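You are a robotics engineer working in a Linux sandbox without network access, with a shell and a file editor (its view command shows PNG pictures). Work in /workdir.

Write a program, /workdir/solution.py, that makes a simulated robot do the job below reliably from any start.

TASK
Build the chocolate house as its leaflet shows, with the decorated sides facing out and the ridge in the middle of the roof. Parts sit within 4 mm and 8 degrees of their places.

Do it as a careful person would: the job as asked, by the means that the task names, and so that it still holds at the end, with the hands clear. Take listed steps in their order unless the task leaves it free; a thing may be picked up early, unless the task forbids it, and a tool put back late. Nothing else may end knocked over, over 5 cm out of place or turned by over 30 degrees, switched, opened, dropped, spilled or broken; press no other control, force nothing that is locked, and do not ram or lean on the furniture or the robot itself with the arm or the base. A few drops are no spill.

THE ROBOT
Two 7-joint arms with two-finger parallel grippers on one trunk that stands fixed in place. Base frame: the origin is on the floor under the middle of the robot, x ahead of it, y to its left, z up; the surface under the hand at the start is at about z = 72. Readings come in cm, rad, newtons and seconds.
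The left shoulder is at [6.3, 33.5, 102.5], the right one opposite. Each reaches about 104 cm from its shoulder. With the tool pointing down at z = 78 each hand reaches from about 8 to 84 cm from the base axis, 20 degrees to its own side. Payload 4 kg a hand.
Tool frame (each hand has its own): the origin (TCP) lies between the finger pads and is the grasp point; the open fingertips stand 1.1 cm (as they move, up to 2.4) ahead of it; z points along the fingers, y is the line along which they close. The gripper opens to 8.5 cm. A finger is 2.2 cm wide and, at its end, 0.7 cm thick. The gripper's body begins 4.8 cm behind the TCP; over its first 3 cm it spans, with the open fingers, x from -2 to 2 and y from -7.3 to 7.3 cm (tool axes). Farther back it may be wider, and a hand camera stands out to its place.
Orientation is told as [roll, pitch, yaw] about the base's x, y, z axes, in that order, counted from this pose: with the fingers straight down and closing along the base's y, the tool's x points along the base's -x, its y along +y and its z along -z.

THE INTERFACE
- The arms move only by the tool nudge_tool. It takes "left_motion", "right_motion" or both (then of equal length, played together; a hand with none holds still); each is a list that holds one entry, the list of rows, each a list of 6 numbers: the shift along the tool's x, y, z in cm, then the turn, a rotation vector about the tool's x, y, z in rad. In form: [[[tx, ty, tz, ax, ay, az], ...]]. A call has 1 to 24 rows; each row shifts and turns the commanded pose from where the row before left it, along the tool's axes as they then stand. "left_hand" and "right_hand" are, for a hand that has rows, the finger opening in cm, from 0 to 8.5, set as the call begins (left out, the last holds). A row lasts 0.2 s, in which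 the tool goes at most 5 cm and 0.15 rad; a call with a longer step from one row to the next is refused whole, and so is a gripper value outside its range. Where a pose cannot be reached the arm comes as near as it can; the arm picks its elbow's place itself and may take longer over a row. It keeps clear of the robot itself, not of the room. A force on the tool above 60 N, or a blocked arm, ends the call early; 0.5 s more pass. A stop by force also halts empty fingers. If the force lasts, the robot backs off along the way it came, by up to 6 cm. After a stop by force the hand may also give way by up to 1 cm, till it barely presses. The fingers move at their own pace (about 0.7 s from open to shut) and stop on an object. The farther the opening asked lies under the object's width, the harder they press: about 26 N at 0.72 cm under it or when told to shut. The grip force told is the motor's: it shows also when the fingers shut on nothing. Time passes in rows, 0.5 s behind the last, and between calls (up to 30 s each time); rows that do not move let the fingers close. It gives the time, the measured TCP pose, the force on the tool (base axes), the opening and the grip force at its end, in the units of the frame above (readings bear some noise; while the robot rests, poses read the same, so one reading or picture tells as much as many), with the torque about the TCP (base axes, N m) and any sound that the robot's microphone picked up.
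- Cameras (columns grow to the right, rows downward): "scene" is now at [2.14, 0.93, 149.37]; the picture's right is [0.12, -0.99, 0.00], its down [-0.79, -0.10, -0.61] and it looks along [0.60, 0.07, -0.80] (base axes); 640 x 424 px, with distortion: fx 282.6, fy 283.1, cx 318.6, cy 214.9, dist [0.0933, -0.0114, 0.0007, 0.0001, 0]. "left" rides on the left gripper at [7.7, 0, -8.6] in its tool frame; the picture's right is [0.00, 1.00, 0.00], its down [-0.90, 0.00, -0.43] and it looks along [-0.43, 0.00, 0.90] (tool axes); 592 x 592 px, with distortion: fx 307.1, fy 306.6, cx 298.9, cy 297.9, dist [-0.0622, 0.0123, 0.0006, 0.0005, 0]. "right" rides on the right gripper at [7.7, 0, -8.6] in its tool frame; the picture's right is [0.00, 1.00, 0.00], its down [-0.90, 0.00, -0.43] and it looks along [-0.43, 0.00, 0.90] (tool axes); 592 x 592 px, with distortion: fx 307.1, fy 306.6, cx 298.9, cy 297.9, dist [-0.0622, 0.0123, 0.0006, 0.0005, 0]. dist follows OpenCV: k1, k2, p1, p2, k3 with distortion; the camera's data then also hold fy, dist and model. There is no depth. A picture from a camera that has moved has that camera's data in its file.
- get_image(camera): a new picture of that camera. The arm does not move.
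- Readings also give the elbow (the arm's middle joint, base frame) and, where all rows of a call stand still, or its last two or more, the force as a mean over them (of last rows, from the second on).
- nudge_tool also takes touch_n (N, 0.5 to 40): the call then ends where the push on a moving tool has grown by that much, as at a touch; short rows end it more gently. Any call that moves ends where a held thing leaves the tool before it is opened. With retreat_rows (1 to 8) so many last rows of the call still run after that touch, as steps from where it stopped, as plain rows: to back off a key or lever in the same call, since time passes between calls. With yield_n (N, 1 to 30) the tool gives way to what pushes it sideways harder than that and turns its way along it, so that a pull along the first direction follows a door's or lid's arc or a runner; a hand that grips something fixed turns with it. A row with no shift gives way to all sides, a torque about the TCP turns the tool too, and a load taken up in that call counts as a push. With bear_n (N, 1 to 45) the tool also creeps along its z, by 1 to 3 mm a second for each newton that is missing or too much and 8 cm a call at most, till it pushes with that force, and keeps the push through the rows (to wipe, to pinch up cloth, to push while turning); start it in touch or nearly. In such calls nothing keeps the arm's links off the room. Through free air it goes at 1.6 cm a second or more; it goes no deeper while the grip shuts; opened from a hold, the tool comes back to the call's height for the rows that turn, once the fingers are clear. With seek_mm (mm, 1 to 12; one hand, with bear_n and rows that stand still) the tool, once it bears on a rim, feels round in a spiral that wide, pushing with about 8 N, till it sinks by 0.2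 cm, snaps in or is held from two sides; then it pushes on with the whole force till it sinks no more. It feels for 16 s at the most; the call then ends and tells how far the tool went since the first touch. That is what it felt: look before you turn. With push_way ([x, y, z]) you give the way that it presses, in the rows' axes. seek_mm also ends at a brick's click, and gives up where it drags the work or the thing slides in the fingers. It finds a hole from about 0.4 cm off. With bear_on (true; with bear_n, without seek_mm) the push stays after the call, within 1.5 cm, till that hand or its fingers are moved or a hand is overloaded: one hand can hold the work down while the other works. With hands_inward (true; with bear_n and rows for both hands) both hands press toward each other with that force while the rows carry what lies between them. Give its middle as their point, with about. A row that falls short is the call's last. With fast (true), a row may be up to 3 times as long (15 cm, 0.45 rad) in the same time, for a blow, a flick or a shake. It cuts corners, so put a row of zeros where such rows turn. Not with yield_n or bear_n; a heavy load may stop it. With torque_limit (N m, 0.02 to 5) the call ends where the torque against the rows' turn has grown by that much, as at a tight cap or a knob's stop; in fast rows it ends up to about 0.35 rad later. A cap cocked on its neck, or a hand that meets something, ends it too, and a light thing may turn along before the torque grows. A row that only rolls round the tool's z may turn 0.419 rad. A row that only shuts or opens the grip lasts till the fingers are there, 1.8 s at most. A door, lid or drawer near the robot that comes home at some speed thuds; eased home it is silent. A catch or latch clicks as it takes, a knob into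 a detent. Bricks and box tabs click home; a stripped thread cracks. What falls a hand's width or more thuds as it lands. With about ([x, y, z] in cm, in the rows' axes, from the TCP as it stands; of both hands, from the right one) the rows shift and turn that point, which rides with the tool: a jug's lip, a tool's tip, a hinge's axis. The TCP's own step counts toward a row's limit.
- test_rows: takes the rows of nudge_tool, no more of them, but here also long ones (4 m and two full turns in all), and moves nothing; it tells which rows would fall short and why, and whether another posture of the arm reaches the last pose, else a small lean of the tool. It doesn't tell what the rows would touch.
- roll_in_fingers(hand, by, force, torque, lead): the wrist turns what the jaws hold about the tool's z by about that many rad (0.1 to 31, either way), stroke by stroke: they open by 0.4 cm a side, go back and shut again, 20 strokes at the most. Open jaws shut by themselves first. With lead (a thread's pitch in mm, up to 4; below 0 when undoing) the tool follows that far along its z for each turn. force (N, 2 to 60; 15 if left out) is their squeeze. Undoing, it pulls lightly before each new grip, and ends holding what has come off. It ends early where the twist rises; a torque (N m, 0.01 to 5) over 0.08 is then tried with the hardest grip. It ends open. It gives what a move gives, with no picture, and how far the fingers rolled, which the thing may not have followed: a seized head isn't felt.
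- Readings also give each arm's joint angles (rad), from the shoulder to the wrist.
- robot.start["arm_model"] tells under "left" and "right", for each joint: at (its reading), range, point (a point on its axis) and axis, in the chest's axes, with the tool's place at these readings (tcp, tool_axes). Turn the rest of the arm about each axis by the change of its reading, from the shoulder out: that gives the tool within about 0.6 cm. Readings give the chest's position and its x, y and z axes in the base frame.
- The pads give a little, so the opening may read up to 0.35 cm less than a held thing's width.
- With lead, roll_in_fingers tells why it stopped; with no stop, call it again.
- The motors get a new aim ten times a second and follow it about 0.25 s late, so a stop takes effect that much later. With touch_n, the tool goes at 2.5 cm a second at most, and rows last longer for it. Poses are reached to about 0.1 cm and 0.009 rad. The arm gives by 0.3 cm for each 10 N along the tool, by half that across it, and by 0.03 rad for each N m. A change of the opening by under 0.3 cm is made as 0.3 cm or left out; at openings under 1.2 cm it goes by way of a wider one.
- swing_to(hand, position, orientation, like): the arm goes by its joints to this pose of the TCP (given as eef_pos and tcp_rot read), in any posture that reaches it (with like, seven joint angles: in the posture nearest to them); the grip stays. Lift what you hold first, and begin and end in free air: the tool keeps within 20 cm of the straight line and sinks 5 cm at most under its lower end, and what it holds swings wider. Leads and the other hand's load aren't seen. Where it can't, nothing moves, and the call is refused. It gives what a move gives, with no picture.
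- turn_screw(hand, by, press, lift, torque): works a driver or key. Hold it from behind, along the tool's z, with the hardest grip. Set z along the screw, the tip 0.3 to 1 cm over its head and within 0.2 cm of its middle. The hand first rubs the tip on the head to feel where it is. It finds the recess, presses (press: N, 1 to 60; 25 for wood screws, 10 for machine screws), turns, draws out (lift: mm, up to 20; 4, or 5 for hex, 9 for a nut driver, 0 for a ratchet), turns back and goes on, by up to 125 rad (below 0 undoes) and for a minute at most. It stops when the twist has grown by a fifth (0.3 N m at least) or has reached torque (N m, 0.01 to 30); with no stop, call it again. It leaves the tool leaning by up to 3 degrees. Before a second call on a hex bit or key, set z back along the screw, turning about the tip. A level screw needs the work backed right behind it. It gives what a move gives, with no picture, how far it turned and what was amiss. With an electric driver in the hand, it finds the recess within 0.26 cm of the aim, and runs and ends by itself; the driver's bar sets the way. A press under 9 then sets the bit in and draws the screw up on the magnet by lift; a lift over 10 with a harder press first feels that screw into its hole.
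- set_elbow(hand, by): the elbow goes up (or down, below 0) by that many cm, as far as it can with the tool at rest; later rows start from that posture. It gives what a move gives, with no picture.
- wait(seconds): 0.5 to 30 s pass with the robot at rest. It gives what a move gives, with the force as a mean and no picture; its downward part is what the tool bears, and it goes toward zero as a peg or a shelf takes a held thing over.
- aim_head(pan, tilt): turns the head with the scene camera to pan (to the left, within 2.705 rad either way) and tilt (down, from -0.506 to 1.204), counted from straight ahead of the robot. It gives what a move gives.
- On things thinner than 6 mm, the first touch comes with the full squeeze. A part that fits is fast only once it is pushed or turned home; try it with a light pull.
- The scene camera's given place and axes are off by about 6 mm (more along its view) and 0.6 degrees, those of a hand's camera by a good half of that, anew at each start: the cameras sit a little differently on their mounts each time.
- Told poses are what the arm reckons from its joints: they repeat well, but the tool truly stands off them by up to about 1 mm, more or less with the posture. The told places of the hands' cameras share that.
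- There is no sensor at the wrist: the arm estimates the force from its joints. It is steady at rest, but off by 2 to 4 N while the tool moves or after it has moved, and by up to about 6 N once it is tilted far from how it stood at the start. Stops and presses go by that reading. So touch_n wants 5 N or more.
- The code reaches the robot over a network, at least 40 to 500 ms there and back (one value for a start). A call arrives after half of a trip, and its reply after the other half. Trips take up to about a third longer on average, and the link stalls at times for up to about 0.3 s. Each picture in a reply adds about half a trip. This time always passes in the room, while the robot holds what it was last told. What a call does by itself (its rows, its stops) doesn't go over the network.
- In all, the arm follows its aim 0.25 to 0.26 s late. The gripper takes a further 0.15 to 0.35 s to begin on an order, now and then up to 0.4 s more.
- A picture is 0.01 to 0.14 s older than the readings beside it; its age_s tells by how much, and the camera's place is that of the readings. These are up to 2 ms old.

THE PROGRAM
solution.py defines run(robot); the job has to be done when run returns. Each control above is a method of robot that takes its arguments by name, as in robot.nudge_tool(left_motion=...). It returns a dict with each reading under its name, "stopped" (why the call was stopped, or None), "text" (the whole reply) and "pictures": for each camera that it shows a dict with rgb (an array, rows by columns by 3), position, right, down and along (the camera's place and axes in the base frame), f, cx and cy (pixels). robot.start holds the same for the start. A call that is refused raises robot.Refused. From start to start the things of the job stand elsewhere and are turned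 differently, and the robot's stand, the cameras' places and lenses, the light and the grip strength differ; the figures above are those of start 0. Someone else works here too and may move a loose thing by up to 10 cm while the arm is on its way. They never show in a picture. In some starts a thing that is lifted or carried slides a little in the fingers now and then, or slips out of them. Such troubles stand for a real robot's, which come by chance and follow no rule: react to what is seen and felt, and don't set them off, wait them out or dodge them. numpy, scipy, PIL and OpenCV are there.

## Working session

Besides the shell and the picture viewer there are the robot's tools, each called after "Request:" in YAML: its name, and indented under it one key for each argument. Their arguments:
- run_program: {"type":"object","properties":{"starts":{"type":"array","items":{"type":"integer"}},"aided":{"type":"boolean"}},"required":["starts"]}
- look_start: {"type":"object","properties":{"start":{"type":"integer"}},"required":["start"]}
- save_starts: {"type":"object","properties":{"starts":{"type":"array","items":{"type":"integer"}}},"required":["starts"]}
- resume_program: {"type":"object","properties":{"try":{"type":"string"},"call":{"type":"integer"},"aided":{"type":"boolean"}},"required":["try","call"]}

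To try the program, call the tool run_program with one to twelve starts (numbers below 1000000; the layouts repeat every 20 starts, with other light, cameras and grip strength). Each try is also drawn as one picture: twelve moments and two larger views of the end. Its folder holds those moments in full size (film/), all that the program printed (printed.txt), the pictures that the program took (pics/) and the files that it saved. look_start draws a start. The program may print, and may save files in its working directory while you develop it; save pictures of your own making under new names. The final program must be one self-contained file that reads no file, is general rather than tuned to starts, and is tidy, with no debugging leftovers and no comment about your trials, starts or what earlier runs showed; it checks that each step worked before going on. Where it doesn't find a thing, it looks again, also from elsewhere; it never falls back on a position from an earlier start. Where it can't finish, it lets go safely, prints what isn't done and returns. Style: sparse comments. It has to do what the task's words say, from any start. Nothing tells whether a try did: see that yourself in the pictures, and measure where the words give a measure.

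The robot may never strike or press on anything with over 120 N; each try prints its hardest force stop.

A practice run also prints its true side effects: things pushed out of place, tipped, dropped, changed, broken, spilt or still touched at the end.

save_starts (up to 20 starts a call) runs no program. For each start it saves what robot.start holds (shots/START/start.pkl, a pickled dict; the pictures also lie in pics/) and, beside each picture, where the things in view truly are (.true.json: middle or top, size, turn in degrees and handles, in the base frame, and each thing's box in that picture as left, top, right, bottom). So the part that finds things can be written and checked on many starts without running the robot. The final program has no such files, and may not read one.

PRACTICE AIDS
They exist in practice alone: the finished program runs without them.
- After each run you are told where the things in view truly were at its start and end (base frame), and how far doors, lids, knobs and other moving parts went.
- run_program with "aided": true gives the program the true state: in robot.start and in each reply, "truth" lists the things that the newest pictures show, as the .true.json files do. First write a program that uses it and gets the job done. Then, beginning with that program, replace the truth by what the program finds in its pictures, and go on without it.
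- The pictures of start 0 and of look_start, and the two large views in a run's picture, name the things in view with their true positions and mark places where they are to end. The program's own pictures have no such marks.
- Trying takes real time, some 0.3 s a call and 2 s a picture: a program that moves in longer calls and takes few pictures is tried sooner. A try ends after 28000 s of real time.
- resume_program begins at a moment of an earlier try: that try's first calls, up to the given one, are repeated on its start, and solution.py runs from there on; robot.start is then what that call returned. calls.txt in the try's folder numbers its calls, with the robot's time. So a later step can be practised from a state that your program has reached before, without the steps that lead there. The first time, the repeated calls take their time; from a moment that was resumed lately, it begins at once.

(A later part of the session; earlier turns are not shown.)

```bash
cd /workdir && cat src/b_vision.py src/c_arm.py
```

```text
# ---------------------------------------------------------------- seeing

# The colours of each material where it faces up and where it stands upright or lies in shadow.
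LIT, SHADED = np.array([
    [(200, 155, 68), (135, 98, 28)], [(52, 29, 15), (38, 18, 2)], [(125, 78, 42), (70, 36, 2)],
    [(128, 80, 45), (68, 36, 2)], [(50, 26, 5), (35, 18, 2)], [(195, 160, 55), (125, 95, 15)],
    [(168, 137, 98), (105, 70, 16)], [(222, 214, 188), (105, 88, 55)], [(88, 113, 20), (62, 72, 8)],
    [(205, 115, 130), (110, 40, 35)], [(215, 185, 105), (125, 97, 40)], [(205, 202, 192), (150, 143, 125)],
    [(18, 16, 12), (22, 17, 8)], [(100, 100, 100), (100, 100, 100)]], float).swapaxes(0, 1)
GAMMA = 1.3


def shaded(material, normal):
    return SHADED[material] + (LIT - SHADED)[material] * np.clip(normal[..., 2:], 0, 1)


class Picture:
    """A picture with its camera; mount and slack are the corrections of the camera's told pose."""

    def __init__(self, data, mount=None):
        self.rgb = np.asarray(data["rgb"], np.float32)
        self.focal = np.array([data["f"], data.get("fy", data["f"])])
        self.centre = np.array([data["cx"], data["cy"]])
        self.dist = np.array(data.get("dist", [0] * 5), float)
        axes = Rot.from_matrix(np.array([data["right"], data["down"], data["along"]]).T).as_matrix()
        self.told = frame(axes, data["position"])
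        self.mount = mount or Thing("mount", np.eye(4))
        self.slack = Thing("slack", np.eye(4))

    @property
    def pose(self):
        return self.told @ self.mount.local @ self.slack.local

    def project(self, P):
        T = self.pose
        C = (P - T[:3, 3]) @ T[:3, :3]
        x, y = np.moveaxis(np.clip(C[..., :2] / np.maximum(C[..., 2:], 1e-3), -1.6, 1.6), -1, 0)
        k1, k2, p1, p2, k3 = self.dist
        r = x * x + y * y
        g = 1 + r * (k1 + r * (k2 + r * k3))
        return np.stack([x * g + 2 * p1 * x * y + p2 * (r + 2 * x * x),
                         y * g + p1 * (r + 2 * y * y) + 2 * p2 * x * y], -1) * self.focal + self.centre

    def rays(self, pixels):
        xy = cv2.undistortPoints(((pixels - self.centre) / self.focal).reshape(-1, 1, 2), np.eye(3), self.dist)[:, 0]
        return unit(np.c_[xy, np.ones(len(xy))] @ self.pose[:3, :3].T)

    def shows(self, pixels, margin=3):
        return ((pixels > margin) & (pixels < np.array(self.rgb.shape[1::-1]) - 1 - margin)).all(-1)

    def sample(self, pixels):
        return cv2.remap(self.rgb, pixels.astype(np.float32), None, cv2.INTER_CUBIC, borderMode=cv2.BORDER_REPLICATE)


class Edges:
    """The points of the things' outlines that a picture should show, and how well each offset across them fits."""

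    STEP = 0.25

    def __init__(self, picture, things, scene):
        self.picture, self.things = picture, things
        self.local = np.vstack([t.shape.points for t in things])
        self.which = np.repeat(np.arange(len(things)), [len(t.shape.points) for t in things])
        P = self.points()
        pixels = picture.project(P)
        along = picture.project(P + 0.01 * np.vstack([t.shape.tangents @ t.pose[:3, :3].T for t in things])) - pixels
        eye = picture.pose[:3, 3]
        distance = norm(P - eye, axis=1)
        self.normal = unit(along)[:, ::-1] * (1, -1)
        keep = picture.shows(pixels, 5) & (norm(along, axis=1) * distance > 0.003 * picture.focal[0])
        keep[0] |= not keep.any()
        pixels, distance = pixels[keep], distance[keep]
        self.select(keep)
        probes = pixels + np.array([-1.0, 1.0, -5.0, 5.0])[:, None, None] * self.normal
        index, depth, material, normal = (a.reshape(4, -1, *a.shape[1:]) for a in trace(
            [(t.shape, t.pose) for t in scene], eye, picture.rays(probes)))
        own = np.array([scene.index(t) for t in things])[self.which]
        on_edge = ((index[:2] == own) & (abs(depth[:2] - distance) < 0.15 + 0.012 * distance)).any(0)
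        colour = shaded(material, normal)
        contrast = colour[1] - colour[0]
        keep = (on_edge & (depth[:2].min(0) > distance - 0.3 - 0.02 * distance) & (material < ROBOT).all(0)
                & (material[0] != material[1]) & picture.shows(pixels, 5))
        self.select(keep)
        self.pixels, self.contrast = pixels[keep], unit(contrast[keep])

    def select(self, keep):
        self.local, self.which, self.normal = self.local[keep], self.which[keep], self.normal[keep]

    def points(self):
        T = np.array([t.pose for t in self.things])[self.which]
        return np.einsum("nij,nj->ni", T[:, :3, :3], self.local) + T[:, :3, 3]

    def offsets(self):
        return ((self.picture.project(self.points()) - self.pixels) * self.normal).sum(1)

    def strength(self, reach):
        """The colour step per pixel at the offsets -reach..reach, counted as far as it goes the expected way."""
        if not len(self.pixels):
            return np.zeros((0, round(2 * reach / self.STEP) + 1))
        s = np.arange(-reach - 2, reach + 2.01, self.STEP)
        line = self.pixels[:, None] + s[:, None] * self.normal[:, None]
        side = self.normal[:, None, ::-1] * (1, -1)
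        profile = sum(self.picture.sample(line + k * side) for k in (-1, 0, 1)) / 3
        light = (np.maximum(profile, 0) / 255) ** GAMMA
        step = gaussian_filter1d(light, 0.6 / self.STEP, axis=1, order=1)[:, 8:-8] / self.STEP
        agree = (unit(np.gradient(profile, axis=1)[:, 8:-8]) * self.contrast[:, None]).sum(2)
        level = np.maximum(light.mean((1, 2)), 0.003) ** (1 / GAMMA)
        slope = 255 / GAMMA * level ** (1 - GAMMA) / (0.5 + 1.3 * level)
        return norm(step, axis=2) * np.clip(0.6 + 0.6 * agree, 0.1, 1) * slope[:, None]

    def measure(self, reach):
        """The offset of the best edge near each point, and its strength."""
        S = self.strength(reach)
        peak = np.zeros_like(S)
        peak[:, 1:-1] = S[:, 1:-1] * (S[:, 1:-1] >= S[:, :-2]) * (S[:, 1:-1] > S[:, 2:])
        s = np.linspace(-reach, reach, S.shape[1])
        k = (peak / (1 + (1.5 * s / reach) ** 2)).argmax(1).clip(1, len(s) - 2)
        i = np.arange(len(k))
        a, b, c = S[i, k - 1], S[i, k], S[i, k + 1]
        return s[k] + self.STEP * np.clip((a - c) / (2 * (a - 2 * b + c) - 1e-9), -1, 1), peak[i, k]


def spread(xyz, degrees):
    return np.r_[np.broadcast_to(xyz, 3), np.radians(np.broadcast_to(degrees, 3))] + 1e-6


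def fit(pictures, things, scene, free, search=None, reaches=(5, 3, 2, 2)):
    """Moves the free nodes (node: spread of its pose) till the things' edges lie on those in the pictures.
    Returns, for each thing, the share of its edge points that were found, and their number."""
    nodes, start = list(free), [n.local for n in free]
    sigma = np.concatenate([free[n] for n in nodes])

    def set_to(x):
        for k, node in enumerate(nodes):
            node.local = start[k] @ twist((x * sigma)[6 * k:6 * k + 6])

    def linearise(x):
        set_to(x)
        edges = [Edges(p, things, scene) for p in pictures]
        J = np.zeros((sum(len(e.pixels) for e in edges), len(x)))
        for k in np.nonzero(sigma > 2e-6)[0]:
            set_to(x + 0.01 * np.eye(len(x))[k])
            J[:, k] = np.concatenate([e.offsets() for e in edges]) / 0.01
        set_to(x)
        return edges, J

    x = np.zeros(len(sigma))
    if search:
        edges, J = linearise(x)
        x = coarse_search(edges, J, np.repeat([n in search for n in nodes], 6))
    for reach in reaches:
        edges, J = linearise(x)
        offset, strength = (np.concatenate(a) for a in zip(*[e.measure(reach) for e in edges]))
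        trust = np.clip((strength - 2) / 10, 0, 1) / 0.6 ** 2
        step = np.zeros(len(x))
        for scale in (reach / 2, reach / 3, reach / 4, reach / 4, reach / 5):
            w = trust / (1 + ((offset - J @ step) / scale) ** 2) ** 2
            step = np.linalg.solve((J.T * w) @ J + np.eye(len(x)), (J.T * w) @ offset - x)
        x = x + step
    set_to(x)
    found = (abs(offset - J @ step) < 1.0) & (strength > 3)
    which = np.concatenate([e.which for e in edges])
    return {t: (found[which == k].sum(), (which == k).sum()) for k, t in enumerate(things)}


def share(found):
    hits, total = np.sum(list(found.values()), 0)
    return hits / (total + 8)


def coarse_search(edges, J, active):
    """The linearised pose change, within about three spreads, that puts most points on edges."""
    if not len(J):
        return np.zeros(J.shape[1])
    reach = int(np.clip(3 * np.percentile(norm(J[:, active], axis=1), 90), 6, 60))
    S = np.vstack([e.strength(reach) for e in edges])
    pick = np.linspace(0, len(J) - 1, min(len(J), 400)).astype(int)
    S, J = (S / (S + 10))[pick], J[pick]
    rng = np.random.default_rng(0)
    tries, width, blur = np.zeros((1, J.shape[1])), 1.4, reach / 10
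    for count in (4000, 1500, 1500, 1000, 1000, 600):
        field = gaussian_filter1d(S, max(blur, 0.7) / Edges.STEP, axis=1)
        field = np.pad(field - field.mean(1, keepdims=True), ((0, 0), (1, 1)))
        tries = np.vstack([tries, tries[rng.integers(len(tries), size=count)]
                           + rng.normal(size=(count, J.shape[1])) * width * active])
        k = np.rint((tries @ J.T + reach) / Edges.STEP + 1).astype(int).clip(0, field.shape[1] - 1)
        score = field[np.arange(len(J)), k].mean(1) - 0.001 * (tries ** 2).sum(1)
        tries = tries[np.argsort(-score)[:max(5, count // 100)]]
        width, blur = min(width * 0.55, 0.4), blur * 0.6
    return tries[0]



def tone(rgb):
    """Brightness and two hues of the colours, in units of their usual scatter."""
    r, g, b = np.moveaxis(np.log(np.maximum(rgb, 0) + 20), -1, 0)
    return np.stack([(r + g) / 0.36, (r - g) / 0.045, (g - b) / 0.17], -1)


def likelihood(tones, material, normal):
    off, shadow = tones - tone(shaded(material, normal)), 0.3 * (tone(LIT) - tone(SHADED))[material]
    stretch = 1 + (shadow ** 2).sum(-1)
    return 0.07 / np.sqrt(stretch) / (1 + ((off ** 2).sum(-1) - (off * shadow).sum(-1) ** 2 / stretch) / 5) ** 4


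class Colours:
    """Tells how much better a picture's colours fit the scene with one more thing in it."""

    def __init__(self, picture, scene):
        self.picture, self.eye = picture, picture.pose[:3, 3]
        rgb = cv2.GaussianBlur(picture.rgb, (0, 0), 0.7)
        rows, columns = np.indices(rgb.shape[:2])
        grid = np.stack([columns, rows], -1)[::3, ::3] + 1.0
        _, self.depth, material, normal = (a.reshape(*grid.shape[:2], *a.shape[1:])[rows // 3, columns // 3] for a in trace(
            [(t.shape, t.pose) for t in scene], self.eye, picture.rays(grid)))
        table = (material == TABLE) & (norm((tone(rgb) - tone(LIT[TABLE])) / (3.5, 2, 2), axis=-1) < 1)
        if table.sum() > 200:
            rgb = rgb * (LIT[TABLE] / np.median(rgb[table], 0))[[0, 1, 1]]
        self.tones = tone(rgb)
        cells = tuple(np.moveaxis((self.tones - self.tones.min((0, 1))).astype(int), -1, 0))
        counts = np.zeros([c.max() + 1 for c in cells])
        np.add.at(counts, cells, 1 / rows.size)
        glare = (material == TABLE) * np.clip((rgb[..., 1] - 195) / 30, 0, 1)
        self.plain = (0.3 * gaussian_filter(counts, 0.7)[cells] + 0.0005 + 0.02 * glare
                      + 0.7 * likelihood(self.tones, material, normal) * (material < ROBOT))

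    def scorer(self, bodies, pose, count):
        """A function that rates poses, near the given one, of the (shape, local pose) bodies."""
        corners = np.vstack([apply(pose @ T, shape.corners) for shape, T in bodies]) - self.eye
        ahead = unit(corners.mean(0))
        axes = np.linalg.svd(corners - np.outer(corners @ ahead, ahead))[2][:2]
        flat = corners @ axes.T / np.maximum(corners @ ahead, 3)[:, None]
        cell = np.sqrt(np.ptp(flat, axis=0).prod() / count)
        grid = np.array(list(product(*(np.arange(a + cell / 2, b + cell / 2, cell) for a, b in zip(flat.min(0), flat.max(0))))))
        rays = unit(ahead + grid @ axes)
        hits = trace([(shape, pose @ T) for shape, T in bodies], self.eye, rays)
        rays, _, depth, material, normal = (a[hits[0] >= 0] for a in (rays, *hits))
        points, facing = apply(inv(pose), self.eye + rays * depth[:, None]), normal @ pose[:3, :3]
        area = (cell * depth) ** 2 / np.maximum(0.15, -(rays * normal).sum(1))

        def score(poses):
            turned = poses[:, :3, :3].transpose(0, 2, 1)
            P, N = points @ turned + poses[:, None, :3, 3], facing @ turned
            pixels, distance = self.picture.project(P), norm(P - self.eye, axis=2)
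            shown = self.picture.shows(pixels, 0)
            at = tuple(np.moveaxis(np.rint(pixels * shown[..., None]).astype(int)[..., ::-1], -1, 0))
            weight = area * np.maximum(0, ((self.eye - P) * N).sum(2)) / distance * (shown & (distance < self.depth[at] + 1))
            gain = np.log(0.12 + 0.88 * likelihood(self.tones[at], material, normal) / self.plain[at])
            return (weight * np.minimum(gain, 2.5) * ((self.eye[2] - TABLE_Z) / distance) ** 2).sum(1)

        return score


def scan(views, bodies, groups, sway):
    """The poses at which the bodies best explain the colours, with their scores. The search begins with the groups
    of like-turned poses and then lets the best of them sway by about so much."""
    def rate(pose, count):
        scorers = [view.scorer(bodies, pose, count) for view in views]
        return lambda poses: sum(score(poses) for score in scorers)

    found = []
    for poses in groups:
        scores = rate(poses[len(poses) // 2], 120)(poses)
        found += [(scores[k], poses[k]) for k in np.argsort(-scores)[:12]]
    centre, best, rng = bodies[0][0].centre, [], np.random.default_rng(0)
    for _, T in sorted(found, key=lambda f: -f[0]):
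        if len(best) < 10 and not any(near(T @ shift(*centre), B @ shift(*centre), 4, 40) for B in best):
            best.append(T)
    found = []
    for T in best:
        for count, width in ((300, 1), (300, 0.7), (800, 0.4), (1500, 0.2)):
            score = rate(T, count)
            for _ in range(3):
                pivot = shift(*apply(T, centre))
                tries = np.array([T] + [pivot @ twist(v) @ inv(pivot) @ T for v in rng.normal(size=(40, 6)) * sway * width])
                scores = score(tries)
                T = tries[scores.argmax()]
        found.append((scores.max(), T))
    return sorted(found, key=lambda f: -f[0])

# ---------------------------------------------------------------- arms

def limb(a, b, radius):
    ball = unit(np.array([v for v in product((-1, 0, 1), repeat=3) if np.abs(v).sum() in (1, 3)], float)) * radius
    return Shape([(ROBOT, np.vstack([a + ball, b + ball]))], 2.0)


class Arm:
    EASY = np.array([0, 0.5, 0, 1.5, 0, 1.0, 0])
    PARKED = np.array([-0.45, 0.1, 0, 1.75, 0, 1.29, 0])

    def __init__(self, robot, side):
        self.robot, self.side, self.other = robot, side, None
        start, model = robot.start, robot.start["arm_model"][side]
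        chest = frame(np.array(start["chest axes"]).T, start["chest position"])
        self.zero, self.limits = np.array(model["at"]), np.array(model["range"])
        self.points, self.axes = apply(chest, model["point"]), unit(np.array(model["axis"]) @ chest[:3, :3].T)
        self.screws = np.zeros((7, 4, 4))
        self.screws[:, :3, :3] = np.cross(np.eye(3), self.axes[:, None])
        self.screws[:, :3, 3] = np.cross(self.points, self.axes)
        self.tool = chest @ frame(Rot.from_matrix(np.array(model["tool_axes"]).T).as_matrix(), model["tcp"])
        self.links = [Thing("limb", np.eye(4), shape=limb(self.points[k], self.points[k + 2], 6.8), berth=1.0)
                      for k in (1, 3)]
        self.hand = Thing("hand", np.eye(4), berth=2.0)
        self.mount = Thing("mount", np.eye(4))
        self.held = self.grip = None
        self.calibrated = False
        self.read(start)
        self.lens = Picture(start["pictures"][side])
        self.camera = inv(self.pose) @ self.lens.told

    @property
    def pose(self):
        return self.hand.local

    def read(self, reply):
        turned, position, self.width, joints = (reply[f"{self.side}_{key}"] for key in (
            "tcp_rot", "eef_pos", "width", "joint angles"))
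        self.hand.local = frame(Rot.from_euler("xyz", turned).as_matrix() @ DOWN, position)
        self.hand.shape = gripper(round(float(np.clip(self.width, 0, 8.5)), 1))
        self.joints = np.array(joints)
        for link, M in zip(self.links, self.forward(self.joints[None])[1][0, [2, 4]]):
            link.local = M

    def forward(self, q):
        """The tool's pose at each set of joint angles, and how the links have moved."""
        angle = (q - self.zero)[..., None, None]
        M = np.eye(4) + np.sin(angle) * self.screws + (1 - np.cos(angle)) * (self.screws @ self.screws)
        for j in range(1, 7):
            M[:, j] = M[:, j - 1] @ M[:, j]
        return M[:, 6] @ self.tool, M

    def solve(self, poses, like=None):
        """Joint angles for each pose, and how far they are from their limits (below 0: out of reach)."""
        poses = np.reshape(poses, (-1, 4, 4))
        q = np.zeros((len(poses), 7)) + (self.EASY if like is None else like)
        low, high = self.limits.T
        free = np.array([0] * 6 + [10.0 if like is None else 0])
        for k in range(40 if like is None else 20):
            T, M = self.forward(q)
            error = np.c_[(poses - T)[:, :3, 3] / 30,
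                          Rot.from_matrix(poses[:, :3, :3] @ T[:, :3, :3].transpose(0, 2, 1)).as_rotvec()]
            moving = M @ self.screws @ undone(M)
            Jt = np.concatenate([(moving @ T[:, None, :, 3:])[..., :3, 0] / 30, moving[..., [2, 0, 1], [1, 2, 0]]], 2)
            J = Jt.transpose(0, 2, 1)
            ease = (np.array([0.1, 0.05, 0.5, 0.05, 0.1, 0.1, 0.02]) * (self.EASY - q)
                    + np.maximum(0, low + 0.5 - q) - np.maximum(0, q - high + 0.5)) * (like is None and 3 < k < 32)
            step = ease + (Jt @ np.linalg.solve(J @ Jt + 2e-3 * np.eye(6), error[..., None] - J @ ease[..., None]))[..., 0]
            if like is not None and abs(error).max() < 1e-4:
                break
            q = np.clip(q + step * np.minimum(1, 0.5 / (abs(step).max(1, keepdims=True) + 1e-9)), low - free, high + free)
            q[:, 6] = (q[:, 6] + np.pi) % (2 * np.pi) - np.pi
        margin = np.minimum(q - low - (0, 0, 0, 0.2, 0, 0, 0), high - q)
        return q, np.where(norm(error, axis=1) < 0.004, margin.min(1), -1.0)

    def bodies(self, poses, q, opening=None, load=None):
        """The arm's shapes with their poses; load is a carried shape with its pose in the tool's frame."""
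        poses, M = np.reshape(poses, (-1, 4, 4)), self.forward(np.reshape(q, (-1, 7)))[1]
        bodies = [(self.hand.shape if opening is None else gripper(opening), poses)]
        if load:
            bodies.append((load[0], poses @ load[1]))
        return bodies + [(self.links[0].shape, M[:, 2]), (self.links[1].shape, M[:, 4])]

    @property
    def load(self):
        return self.held and (self.held.shape, inv(self.pose) @ self.held.pose)

    def call(self, control, **arguments):
        """Returns whether the motion ran to its end."""
        reply = getattr(self.robot, control)(**arguments)
        for arm in (self, self.other):
            arm.read(reply)
        for arm in (self, self.other):
            if arm.held and arm.width < 0.25:
                part = arm.let_go()
                part.lost = True
                raise Trouble(f"the {part.name} slipped out of the fingers")
        return not reply["stopped"]

    def move(self, poses, step=4.0, opening=None, **options):
        """Leads the tool through the poses in rows of at most step cm; returns whether it got there."""
        rows, at = [], self.pose
        for T in np.reshape(poses, (-1, 4, 4)):
            v = untwist(inv(at) @ T)
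            count = int(max(norm(v[:3]) / step, norm(v[3:]) / min(0.14, 0.06 * step))) + 1
            rows += [np.r_[Rot.from_rotvec(-v[3:] * k / count).apply(v[:3]), v[3:]] / count for k in range(count)]
            at = T
        if opening is not None:
            options[f"{self.side}_hand"] = opening
        return all(self.call("nudge_tool", **{f"{self.side}_motion": [np.array(rows[k:k + 24]).tolist()]}, **options)
                   for k in range(0, len(rows), 24))

    def swing(self, T, q):
        try:
            return self.call("swing_to", hand=self.side, position=T[:3, 3].tolist(), like=q.tolist(),
                             orientation=Rot.from_matrix(T[:3, :3] @ DOWN).as_euler("xyz").tolist())
        except self.robot.Refused:
            return False

    def set_fingers(self, opening):
        self.call("nudge_tool", **{f"{self.side}_motion": [[[0.0] * 6] * 4], f"{self.side}_hand": opening})

    def let_go(self):
        part, self.held = self.held, None
        part.set_down(part.pose)
        return part

    def picture(self):
        return Picture(self.robot.get_image(camera=self.side)["pictures"][self.side], self.mount)
```

```bash
cd /workdir && cat src/d_plan.py
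```

```text
# ---------------------------------------------------------------- planning

class Grip:
    """The tool's pose on a part, the width it closes to, and the shift that frees the fingers."""

    def __init__(self, tip, ahead, closing, width, away):
        self.pose = frame(np.array([np.cross(closing, ahead), closing, ahead]).T, tip - fingertip(width) * ahead)
        self.width, self.opening = width, round(min(8.5, width + 1.4), 1)
        self.away = shift(*(away @ self.pose[:3, :3]))
        self.cost = 0.0


# For each part: the axis along which the fingers close, the width there, and the middle of what they press on.
PINCHES = {
    "wall": [(Y, 0.6, (0, 0, 2.0)), (Z, 5.7, (0, 0, 2.05))],
    "gable": [(Y, 0.6, (0, 0, 4.0)), (X, 6.0, (0, 0, -0.4))],
    "door": [(X, 2.8, (0, 0, 2.1))],
    "roof slab": [(Y, 0.6, (0, 0, 2.0)), (Z, 6.9, (0, 0, 2.65))],
    "ridge": [(X, 2.2, (0, 0, 4.0)), (Y, 2.2, (0, 0, 4.0))],
    "tree": [(X, 3.6, (0, 0, 1.2)), (Y, 3.6, (0, 0, 1.2))],
    "fence": [(X, 6.2, (0, 0, 1.3))],
}


def pad_contact(shape, grip):
    """The area with which the weaker pad lies on the part."""
    tip = fingertip(grip.width)
    pad = np.array(list(product(np.arange(-1, 1.05, 0.1), [0], tip - np.arange(0.1, 3.3, 0.1))))
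    areas = []
    for side in (-1, 1):
        P = apply(grip.pose, pad + side * (grip.width / 2 - 0.15) * Y)
        inside = np.maximum.reduceat(P @ shape.planes[:, :3].T + shape.planes[:, 3], shape.starts, axis=1).min(1) < 0
        areas.append(0.01 * inside.sum() * (inside[pad[:, 2] > tip - 1.6].any()))
    return min(areas)


@lru_cache(maxsize=None)
def grips(name):
    shape, found = SHAPES[name], []
    for closing, width, middle in PINCHES[name]:
        first = -Z if closing is not Z else Y
        for degrees in range(-180, 180, 15):
            ahead = Rot.from_rotvec(np.radians(degrees) * closing).apply(first).round(9)
            across = np.cross(closing, ahead)
            if width < 1:
                outline = middle - ahead * (20 - shape.cast(middle - 20 * ahead, ahead[None])[0][0])
                away = 4.0 * Z + abs(ahead[0]) * Z if abs(degrees) <= 45 else -4.5 * ahead
                tips = [outline + 3.0 * ahead] * (abs(degrees) <= 105)
            else:
                away = -3.5 * ahead
                tips = [middle + a * ahead + b * across for a in (1.3, 0.9, 0.5, 0.2) for b in (0, -0.7, 0.7)]
                if name in TAB_LENGTH and abs(ahead[1]) > 0.4:
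                    # For a plate that lies flat: the fingertips' leading corner stops just short of its far face.
                    corner = middle + np.sign(ahead[1]) * (0.22 * Y - 1.1 * np.sign(across[1]) * across)
                    tips += [corner + b * np.cross(closing, Y) for b in (0, -0.4, 0.4, -0.9, 0.9)]
            for tip in tips:
                pair = [Grip(tip, ahead, side * closing, width, away) for side in (-1, 1)]
                area = pad_contact(shape, pair[0])
                if area > 0.17 and gap(gripper(round(width + 0.3, 1)), pair[0].pose, shape, np.eye(4), 0.2) > 0.1:
                    for grip in pair:
                        grip.cost = 0.8 / area + 0.3 * abs((tip - middle) @ across) * (width > 1)
                    found += pair
    return found


class Seat:
    """A pose on a board in which a part is to be let go, and the pose it then comes to rest in.
    Place is the place in the house that it fills, if any."""

    def __init__(self, board, local, rest, place=None, slotted=True, lead=(0, 0, 0), cost=0.0):
        self.board, self.local, self.rest, self.place = board, local, rest, place
        self.slotted, self.lead, self.cost = slotted, np.array(lead), cost

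    @property
    def pose(self):
        return self.board.pose @ self.local

    @property
    def hover(self):
        return raised(self.pose, 1.25 if self.slotted else 0.9)

    @property
    def entry(self):
        return shift(*(self.board.pose[:3, :3] @ self.lead)) @ raised(self.hover, 0.3)


def seats(base, place):
    name, T = PLACES[place]
    if name == "roof slab":
        return [Seat(base, T @ propped(a), T, place, False, cost=a / 40) for a in (0, 10, 21, 27, 33)]
    lead = 0.6 * unit((T[:3, 3] - HOUSE_Y * Y) * (1, 1, 0))
    return [Seat(base, S, S, place, name != "ridge", lead) for S in (T @ turn("z", a) for a in SYMMETRY.get(name, [0]))]


def spare_seats(part, things):
    """The free slots of the holders that take the part, to grip it anew there."""
    found = []
    for holder in things:
        for name, x, y in STOCK.get(holder.name, []):
            fits = name == part.name or TAB_LENGTH.get(part.name, 99) < TAB_LENGTH.get(name, 0)
            if fits and not any(t.parent is holder and near(t.local, spot(x, y), 2, 360) for t in things):
                found += [Seat(holder, spot(x, y, a), spot(x, y, a), cost=4.0) for a in SYMMETRY.get(part.name, (0, 180))]
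    return found


def effort(arm, poses):
    """Joint angles for the tool's poses, and how awkward each is."""
    lean = np.degrees(np.arccos(np.clip(-poses[:, 2, 2], -1, 1)))
    q, margin = np.zeros((len(poses), 7)), np.zeros(len(poses))
    if (lean < 100).any():
        q[lean < 100], margin[lean < 100] = arm.solve(poses[lean < 100])
    cost = (lean / 50) ** 2 + 12 * np.maximum(0, 0.45 - margin) ** 2 + 3 * np.maximum(0, q[:, 0] - 0.6) ** 2
    return q, np.where(margin > 0.05, cost, np.inf)


def squeeze_cost(arm, T, beyond, grip, q, obstacles):
    """What it costs to work at T: the open fingers come or go there, and the tool also passes the poses beyond."""
    way = np.array([T, *between(T, T @ grip.away, 3), *beyond])
    room = clearance([(gripper(grip.width), T), (gripper(grip.opening), way)], obstacles, 0.7)
    if room < 0.05:
        return np.inf
    joints, margin = arm.solve(way[[0, 3, -1]], q)
    if margin.min() < 0.03 or clearance(arm.bodies(T, joints[0])[-2:], obstacles, 0.7) < 0.5:
        return np.inf
    return 4 * (0.7 - room) ** 2


def cheapest(bounds, extra):
    """The index and total of the least bounds[index] + extra(index), asking for as few extras as it can."""
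    best, least = None, np.inf
    for flat in np.argsort(bounds, axis=None):
        index = np.unravel_index(flat, bounds.shape)
        if bounds[index] >= least - 0.1:
            break
        total = bounds[index] + extra(*index)
        if total < least:
            best, least = index, total
    return best, least


def meetings(arm, obstacles):
    """Poses in free air, with joint angles and cost, in which the arm can hold its part out to the other hand."""
    shape, in_hand = arm.load
    turns = Rot.random(500, random_state=0).as_matrix()
    starts = np.array([frame(R, (x, 0, TABLE_Z + 19)) @ shift(*-shape.centre) for R in turns for x in (40, 48)])
    tools = starts @ inv(in_hand)
    inward = -tools[:, 1, 2] * np.sign(arm.points[1, 1])
    starts, tools = starts[inward > 0.3], tools[inward > 0.3]
    q, cost = effort(arm, tools)
    good = (k for k in np.argsort(cost)
            if cost[k] < 4 and clearance(arm.bodies(tools[k], q[k], load=arm.load), obstacles, 3) >= 3)
    return [(starts[k], q[k], cost[k]) for k in islice(good, 60)]


class Plan:
    """A grip with which the arm gets a part from where it is, even the other hand, to one of the seats.
    Without seats, it is a grip to pick the part up."""

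    def __init__(self, arm, part, choices, obstacles):
        self.arm, self.part, self.cost = arm, part, np.inf
        held, giver = arm.held is part, arm.other if arm.other.held is part else None
        others = [t for t in obstacles if t is not part]
        options = [arm.grip] if held else grips(part.name)
        if giver:
            hold = inv(part.pose) @ giver.pose
            options = [g for g in options
                       if gap(gripper(g.opening), [g.pose, g.pose @ g.away], giver.hand.shape, hold, 0.7) >= 0.6]
            starts = meetings(giver, others)
        else:
            # A plate has play in its slot: leaning it there gives the arm some more reach.
            leans = (0, -4, 4, -7, 7) if part.name in ("gable", "roof slab") and part.root.name in STOCK else (0,)
            starts = [(part.pose @ turn("x", lean), lean, abs(lean) / 4) for lean in leans]
        if not options or not starts:
            return
        G = np.array([inv(part.pose) @ arm.pose] if held else [g.pose for g in options])
        _, first, alike = np.unique(G[:, :3, :3].round(3).reshape(-1, 9) + 0.0, True, True, axis=0)

        def efforts(poses):
            q, cost = effort(arm, (np.array(poses)[:, None] @ G[first]).reshape(-1, 4, 4))
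            return q.reshape(len(poses), -1, 7)[:, alike.ravel()], cost.reshape(len(poses), -1)[:, alike.ravel()]

        @lru_cache(maxsize=None)
        def picking(k, g):
            T, q = starts[k][0] @ G[g], pick_q[k, g]
            if giver:
                arms = ghosts(giver.bodies(starts[k][0] @ hold, starts[k][1]))
                return squeeze_cost(arm, T, [T @ shift(z=-8)], options[g], q, others + arms)
            return 0.0 if held else squeeze_cost(arm, T, [raised(T, 1.5)], options[g], q, others)

        @lru_cache(maxsize=None)
        def putting(s, g):
            if not choices:
                return 0.0
            return squeeze_cost(arm, choices[s].pose @ G[g], [choices[s].entry @ G[g]], options[g], put_q[s, g], others)

        pick_q, pick = (arm.joints[None, None], np.zeros((1, 1))) if held else efforts([start[0] for start in starts])
        put_q, put = efforts([seat.pose for seat in choices]) if choices else (pick_q[:1], np.zeros((1, len(G))))
        pick = pick + [g.cost for g in options] + [[start[2]] for start in starts]
        put = put + ([[seat.cost] for seat in choices] or 0) + abs(part.pose[1, 3] - arm.points[1, 1]) / 40

        def extra(k, s, g):
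            return picking(k, g) + putting(s, g) if picking(k, g) < np.inf else np.inf

        best, self.cost = cheapest(pick[:, None] + put, extra)
        if best:
            k, s, g = best
            self.grip, self.seat = options[g], choices[s] if choices else None
            self.pick_q, self.put_q = pick_q[k, g], put_q[s, g]
            self.lean, self.meeting = (0, (starts[k][0] @ hold, starts[k][1])) if giver else (starts[k][1], None)


def ghosts(bodies):
    return [Thing("ghost", poses[0], shape=shape) for shape, poses in bodies]


def exits(arm, T, q, obstacles, berth, opening=None, height=0.0):
    """Poses in free air that the tool gets to in a straight line from T, those nearest to the height first."""
    ahead = np.arctan2(*(arm.points[1] - T[:3, 3])[1::-1])
    sideways = [(0, 0)] + [(r * np.cos(ahead + a), r * np.sin(ahead + a))
                           for r, angles in ((3.5, (0, 1, -1, 2, -2, 3)), (8, (0, 1, -1)), (14, (0,))) for a in angles]
    steps = sorted(((*side, up) for side in sideways for up in (0, 2.5, 5, 8, 11, 15, 20)),
                   key=lambda s: 1.5 * norm(s[:2]) + abs(s[2] - height) + 9 * (s[2] < height))
    ends = np.array([shift(*step) @ T for step in steps])
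    needed = min(0.4, clearance(arm.bodies(T, q, opening, arm.load), obstacles, 0.5) - 0.05)
    for end, joints, margin in zip(ends, *arm.solve(ends, q)):
        if margin > 0 and clearance(arm.bodies(end, joints, opening, arm.load), obstacles, berth) >= berth:
            way = between(T, end, int(apart(T, end)[0]) + 1)
            if clearance(arm.bodies(way, [q, joints], opening, arm.load), obstacles, 0.5) >= needed:
                yield end, joints


def sweep(arm, start, q0, end, q1):
    """The tool's poses, and the joint angles, on the way by the joints from one posture to another."""
    count = int(max(apart(start, end)[0] / 1.9, apart(start, end)[1] / 3.8, abs(q1 - q0).max() / 0.065)) + 1
    share = np.arange(count + 1)[:, None] / count
    q = q0 + share * (q1 - q0)
    T = arm.forward(q)[0]
    a, b = untwist(inv(T[0]) @ start), untwist(inv(T[-1]) @ end)
    return np.array([t @ twist(a + s * (b - a)) for t, s in zip(T, share)]), q


def route(arm, goal, q, obstacles, opening=None):
    """A clear way through free air from near the tool to near the goal, and the posture at its end."""
    berth = 1.5 if arm.held else 2.5
    outs = list(islice(exits(arm, arm.pose, arm.joints, obstacles, berth), 0, 24, 3))
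    ins = list(islice(exits(arm, goal, q, obstacles, berth, opening), 0, 24, 3))
    pairs = sorted(product(outs, ins), key=lambda p: apart(arm.pose, p[0][0])[0] + apart(goal, p[1][0])[0])
    parked = arm.forward(arm.PARKED[None])[0][0], arm.PARKED
    for via in ([], [parked]):
        for out, into in pairs:
            stops = [out, *via, into]
            poses, joints = (np.concatenate(a) for a in zip(*[sweep(arm, *a, *b) for a, b in zip(stops, stops[1:])]))
            if clearance(arm.bodies(poses, joints, opening, arm.load), obstacles, berth) >= berth - 0.3:
                return np.array([*poses[:-1:2], poses[-1]]), into[1]
    return None


def viewpoints(arm, target, distances, elevations):
    """Poses of the tool from which its camera sees the target beside the fingers, the easiest first."""
    poses = np.array([shift(*target) @ turn("z", azimuth) @ turn("y", -90 - elevation) @ turn("z", roll)
                      @ shift(z=-distance) @ turn("x", -12) @ inv(arm.camera)
                      for azimuth, elevation, distance, roll in product(
                          range(0, 360, 20), elevations, distances, range(0, 360, 90))])
    q, cost = effort(arm, poses)
    return [(poses[k], q[k], cost[k]) for k in np.argsort(cost) if cost[k] < np.inf]
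```

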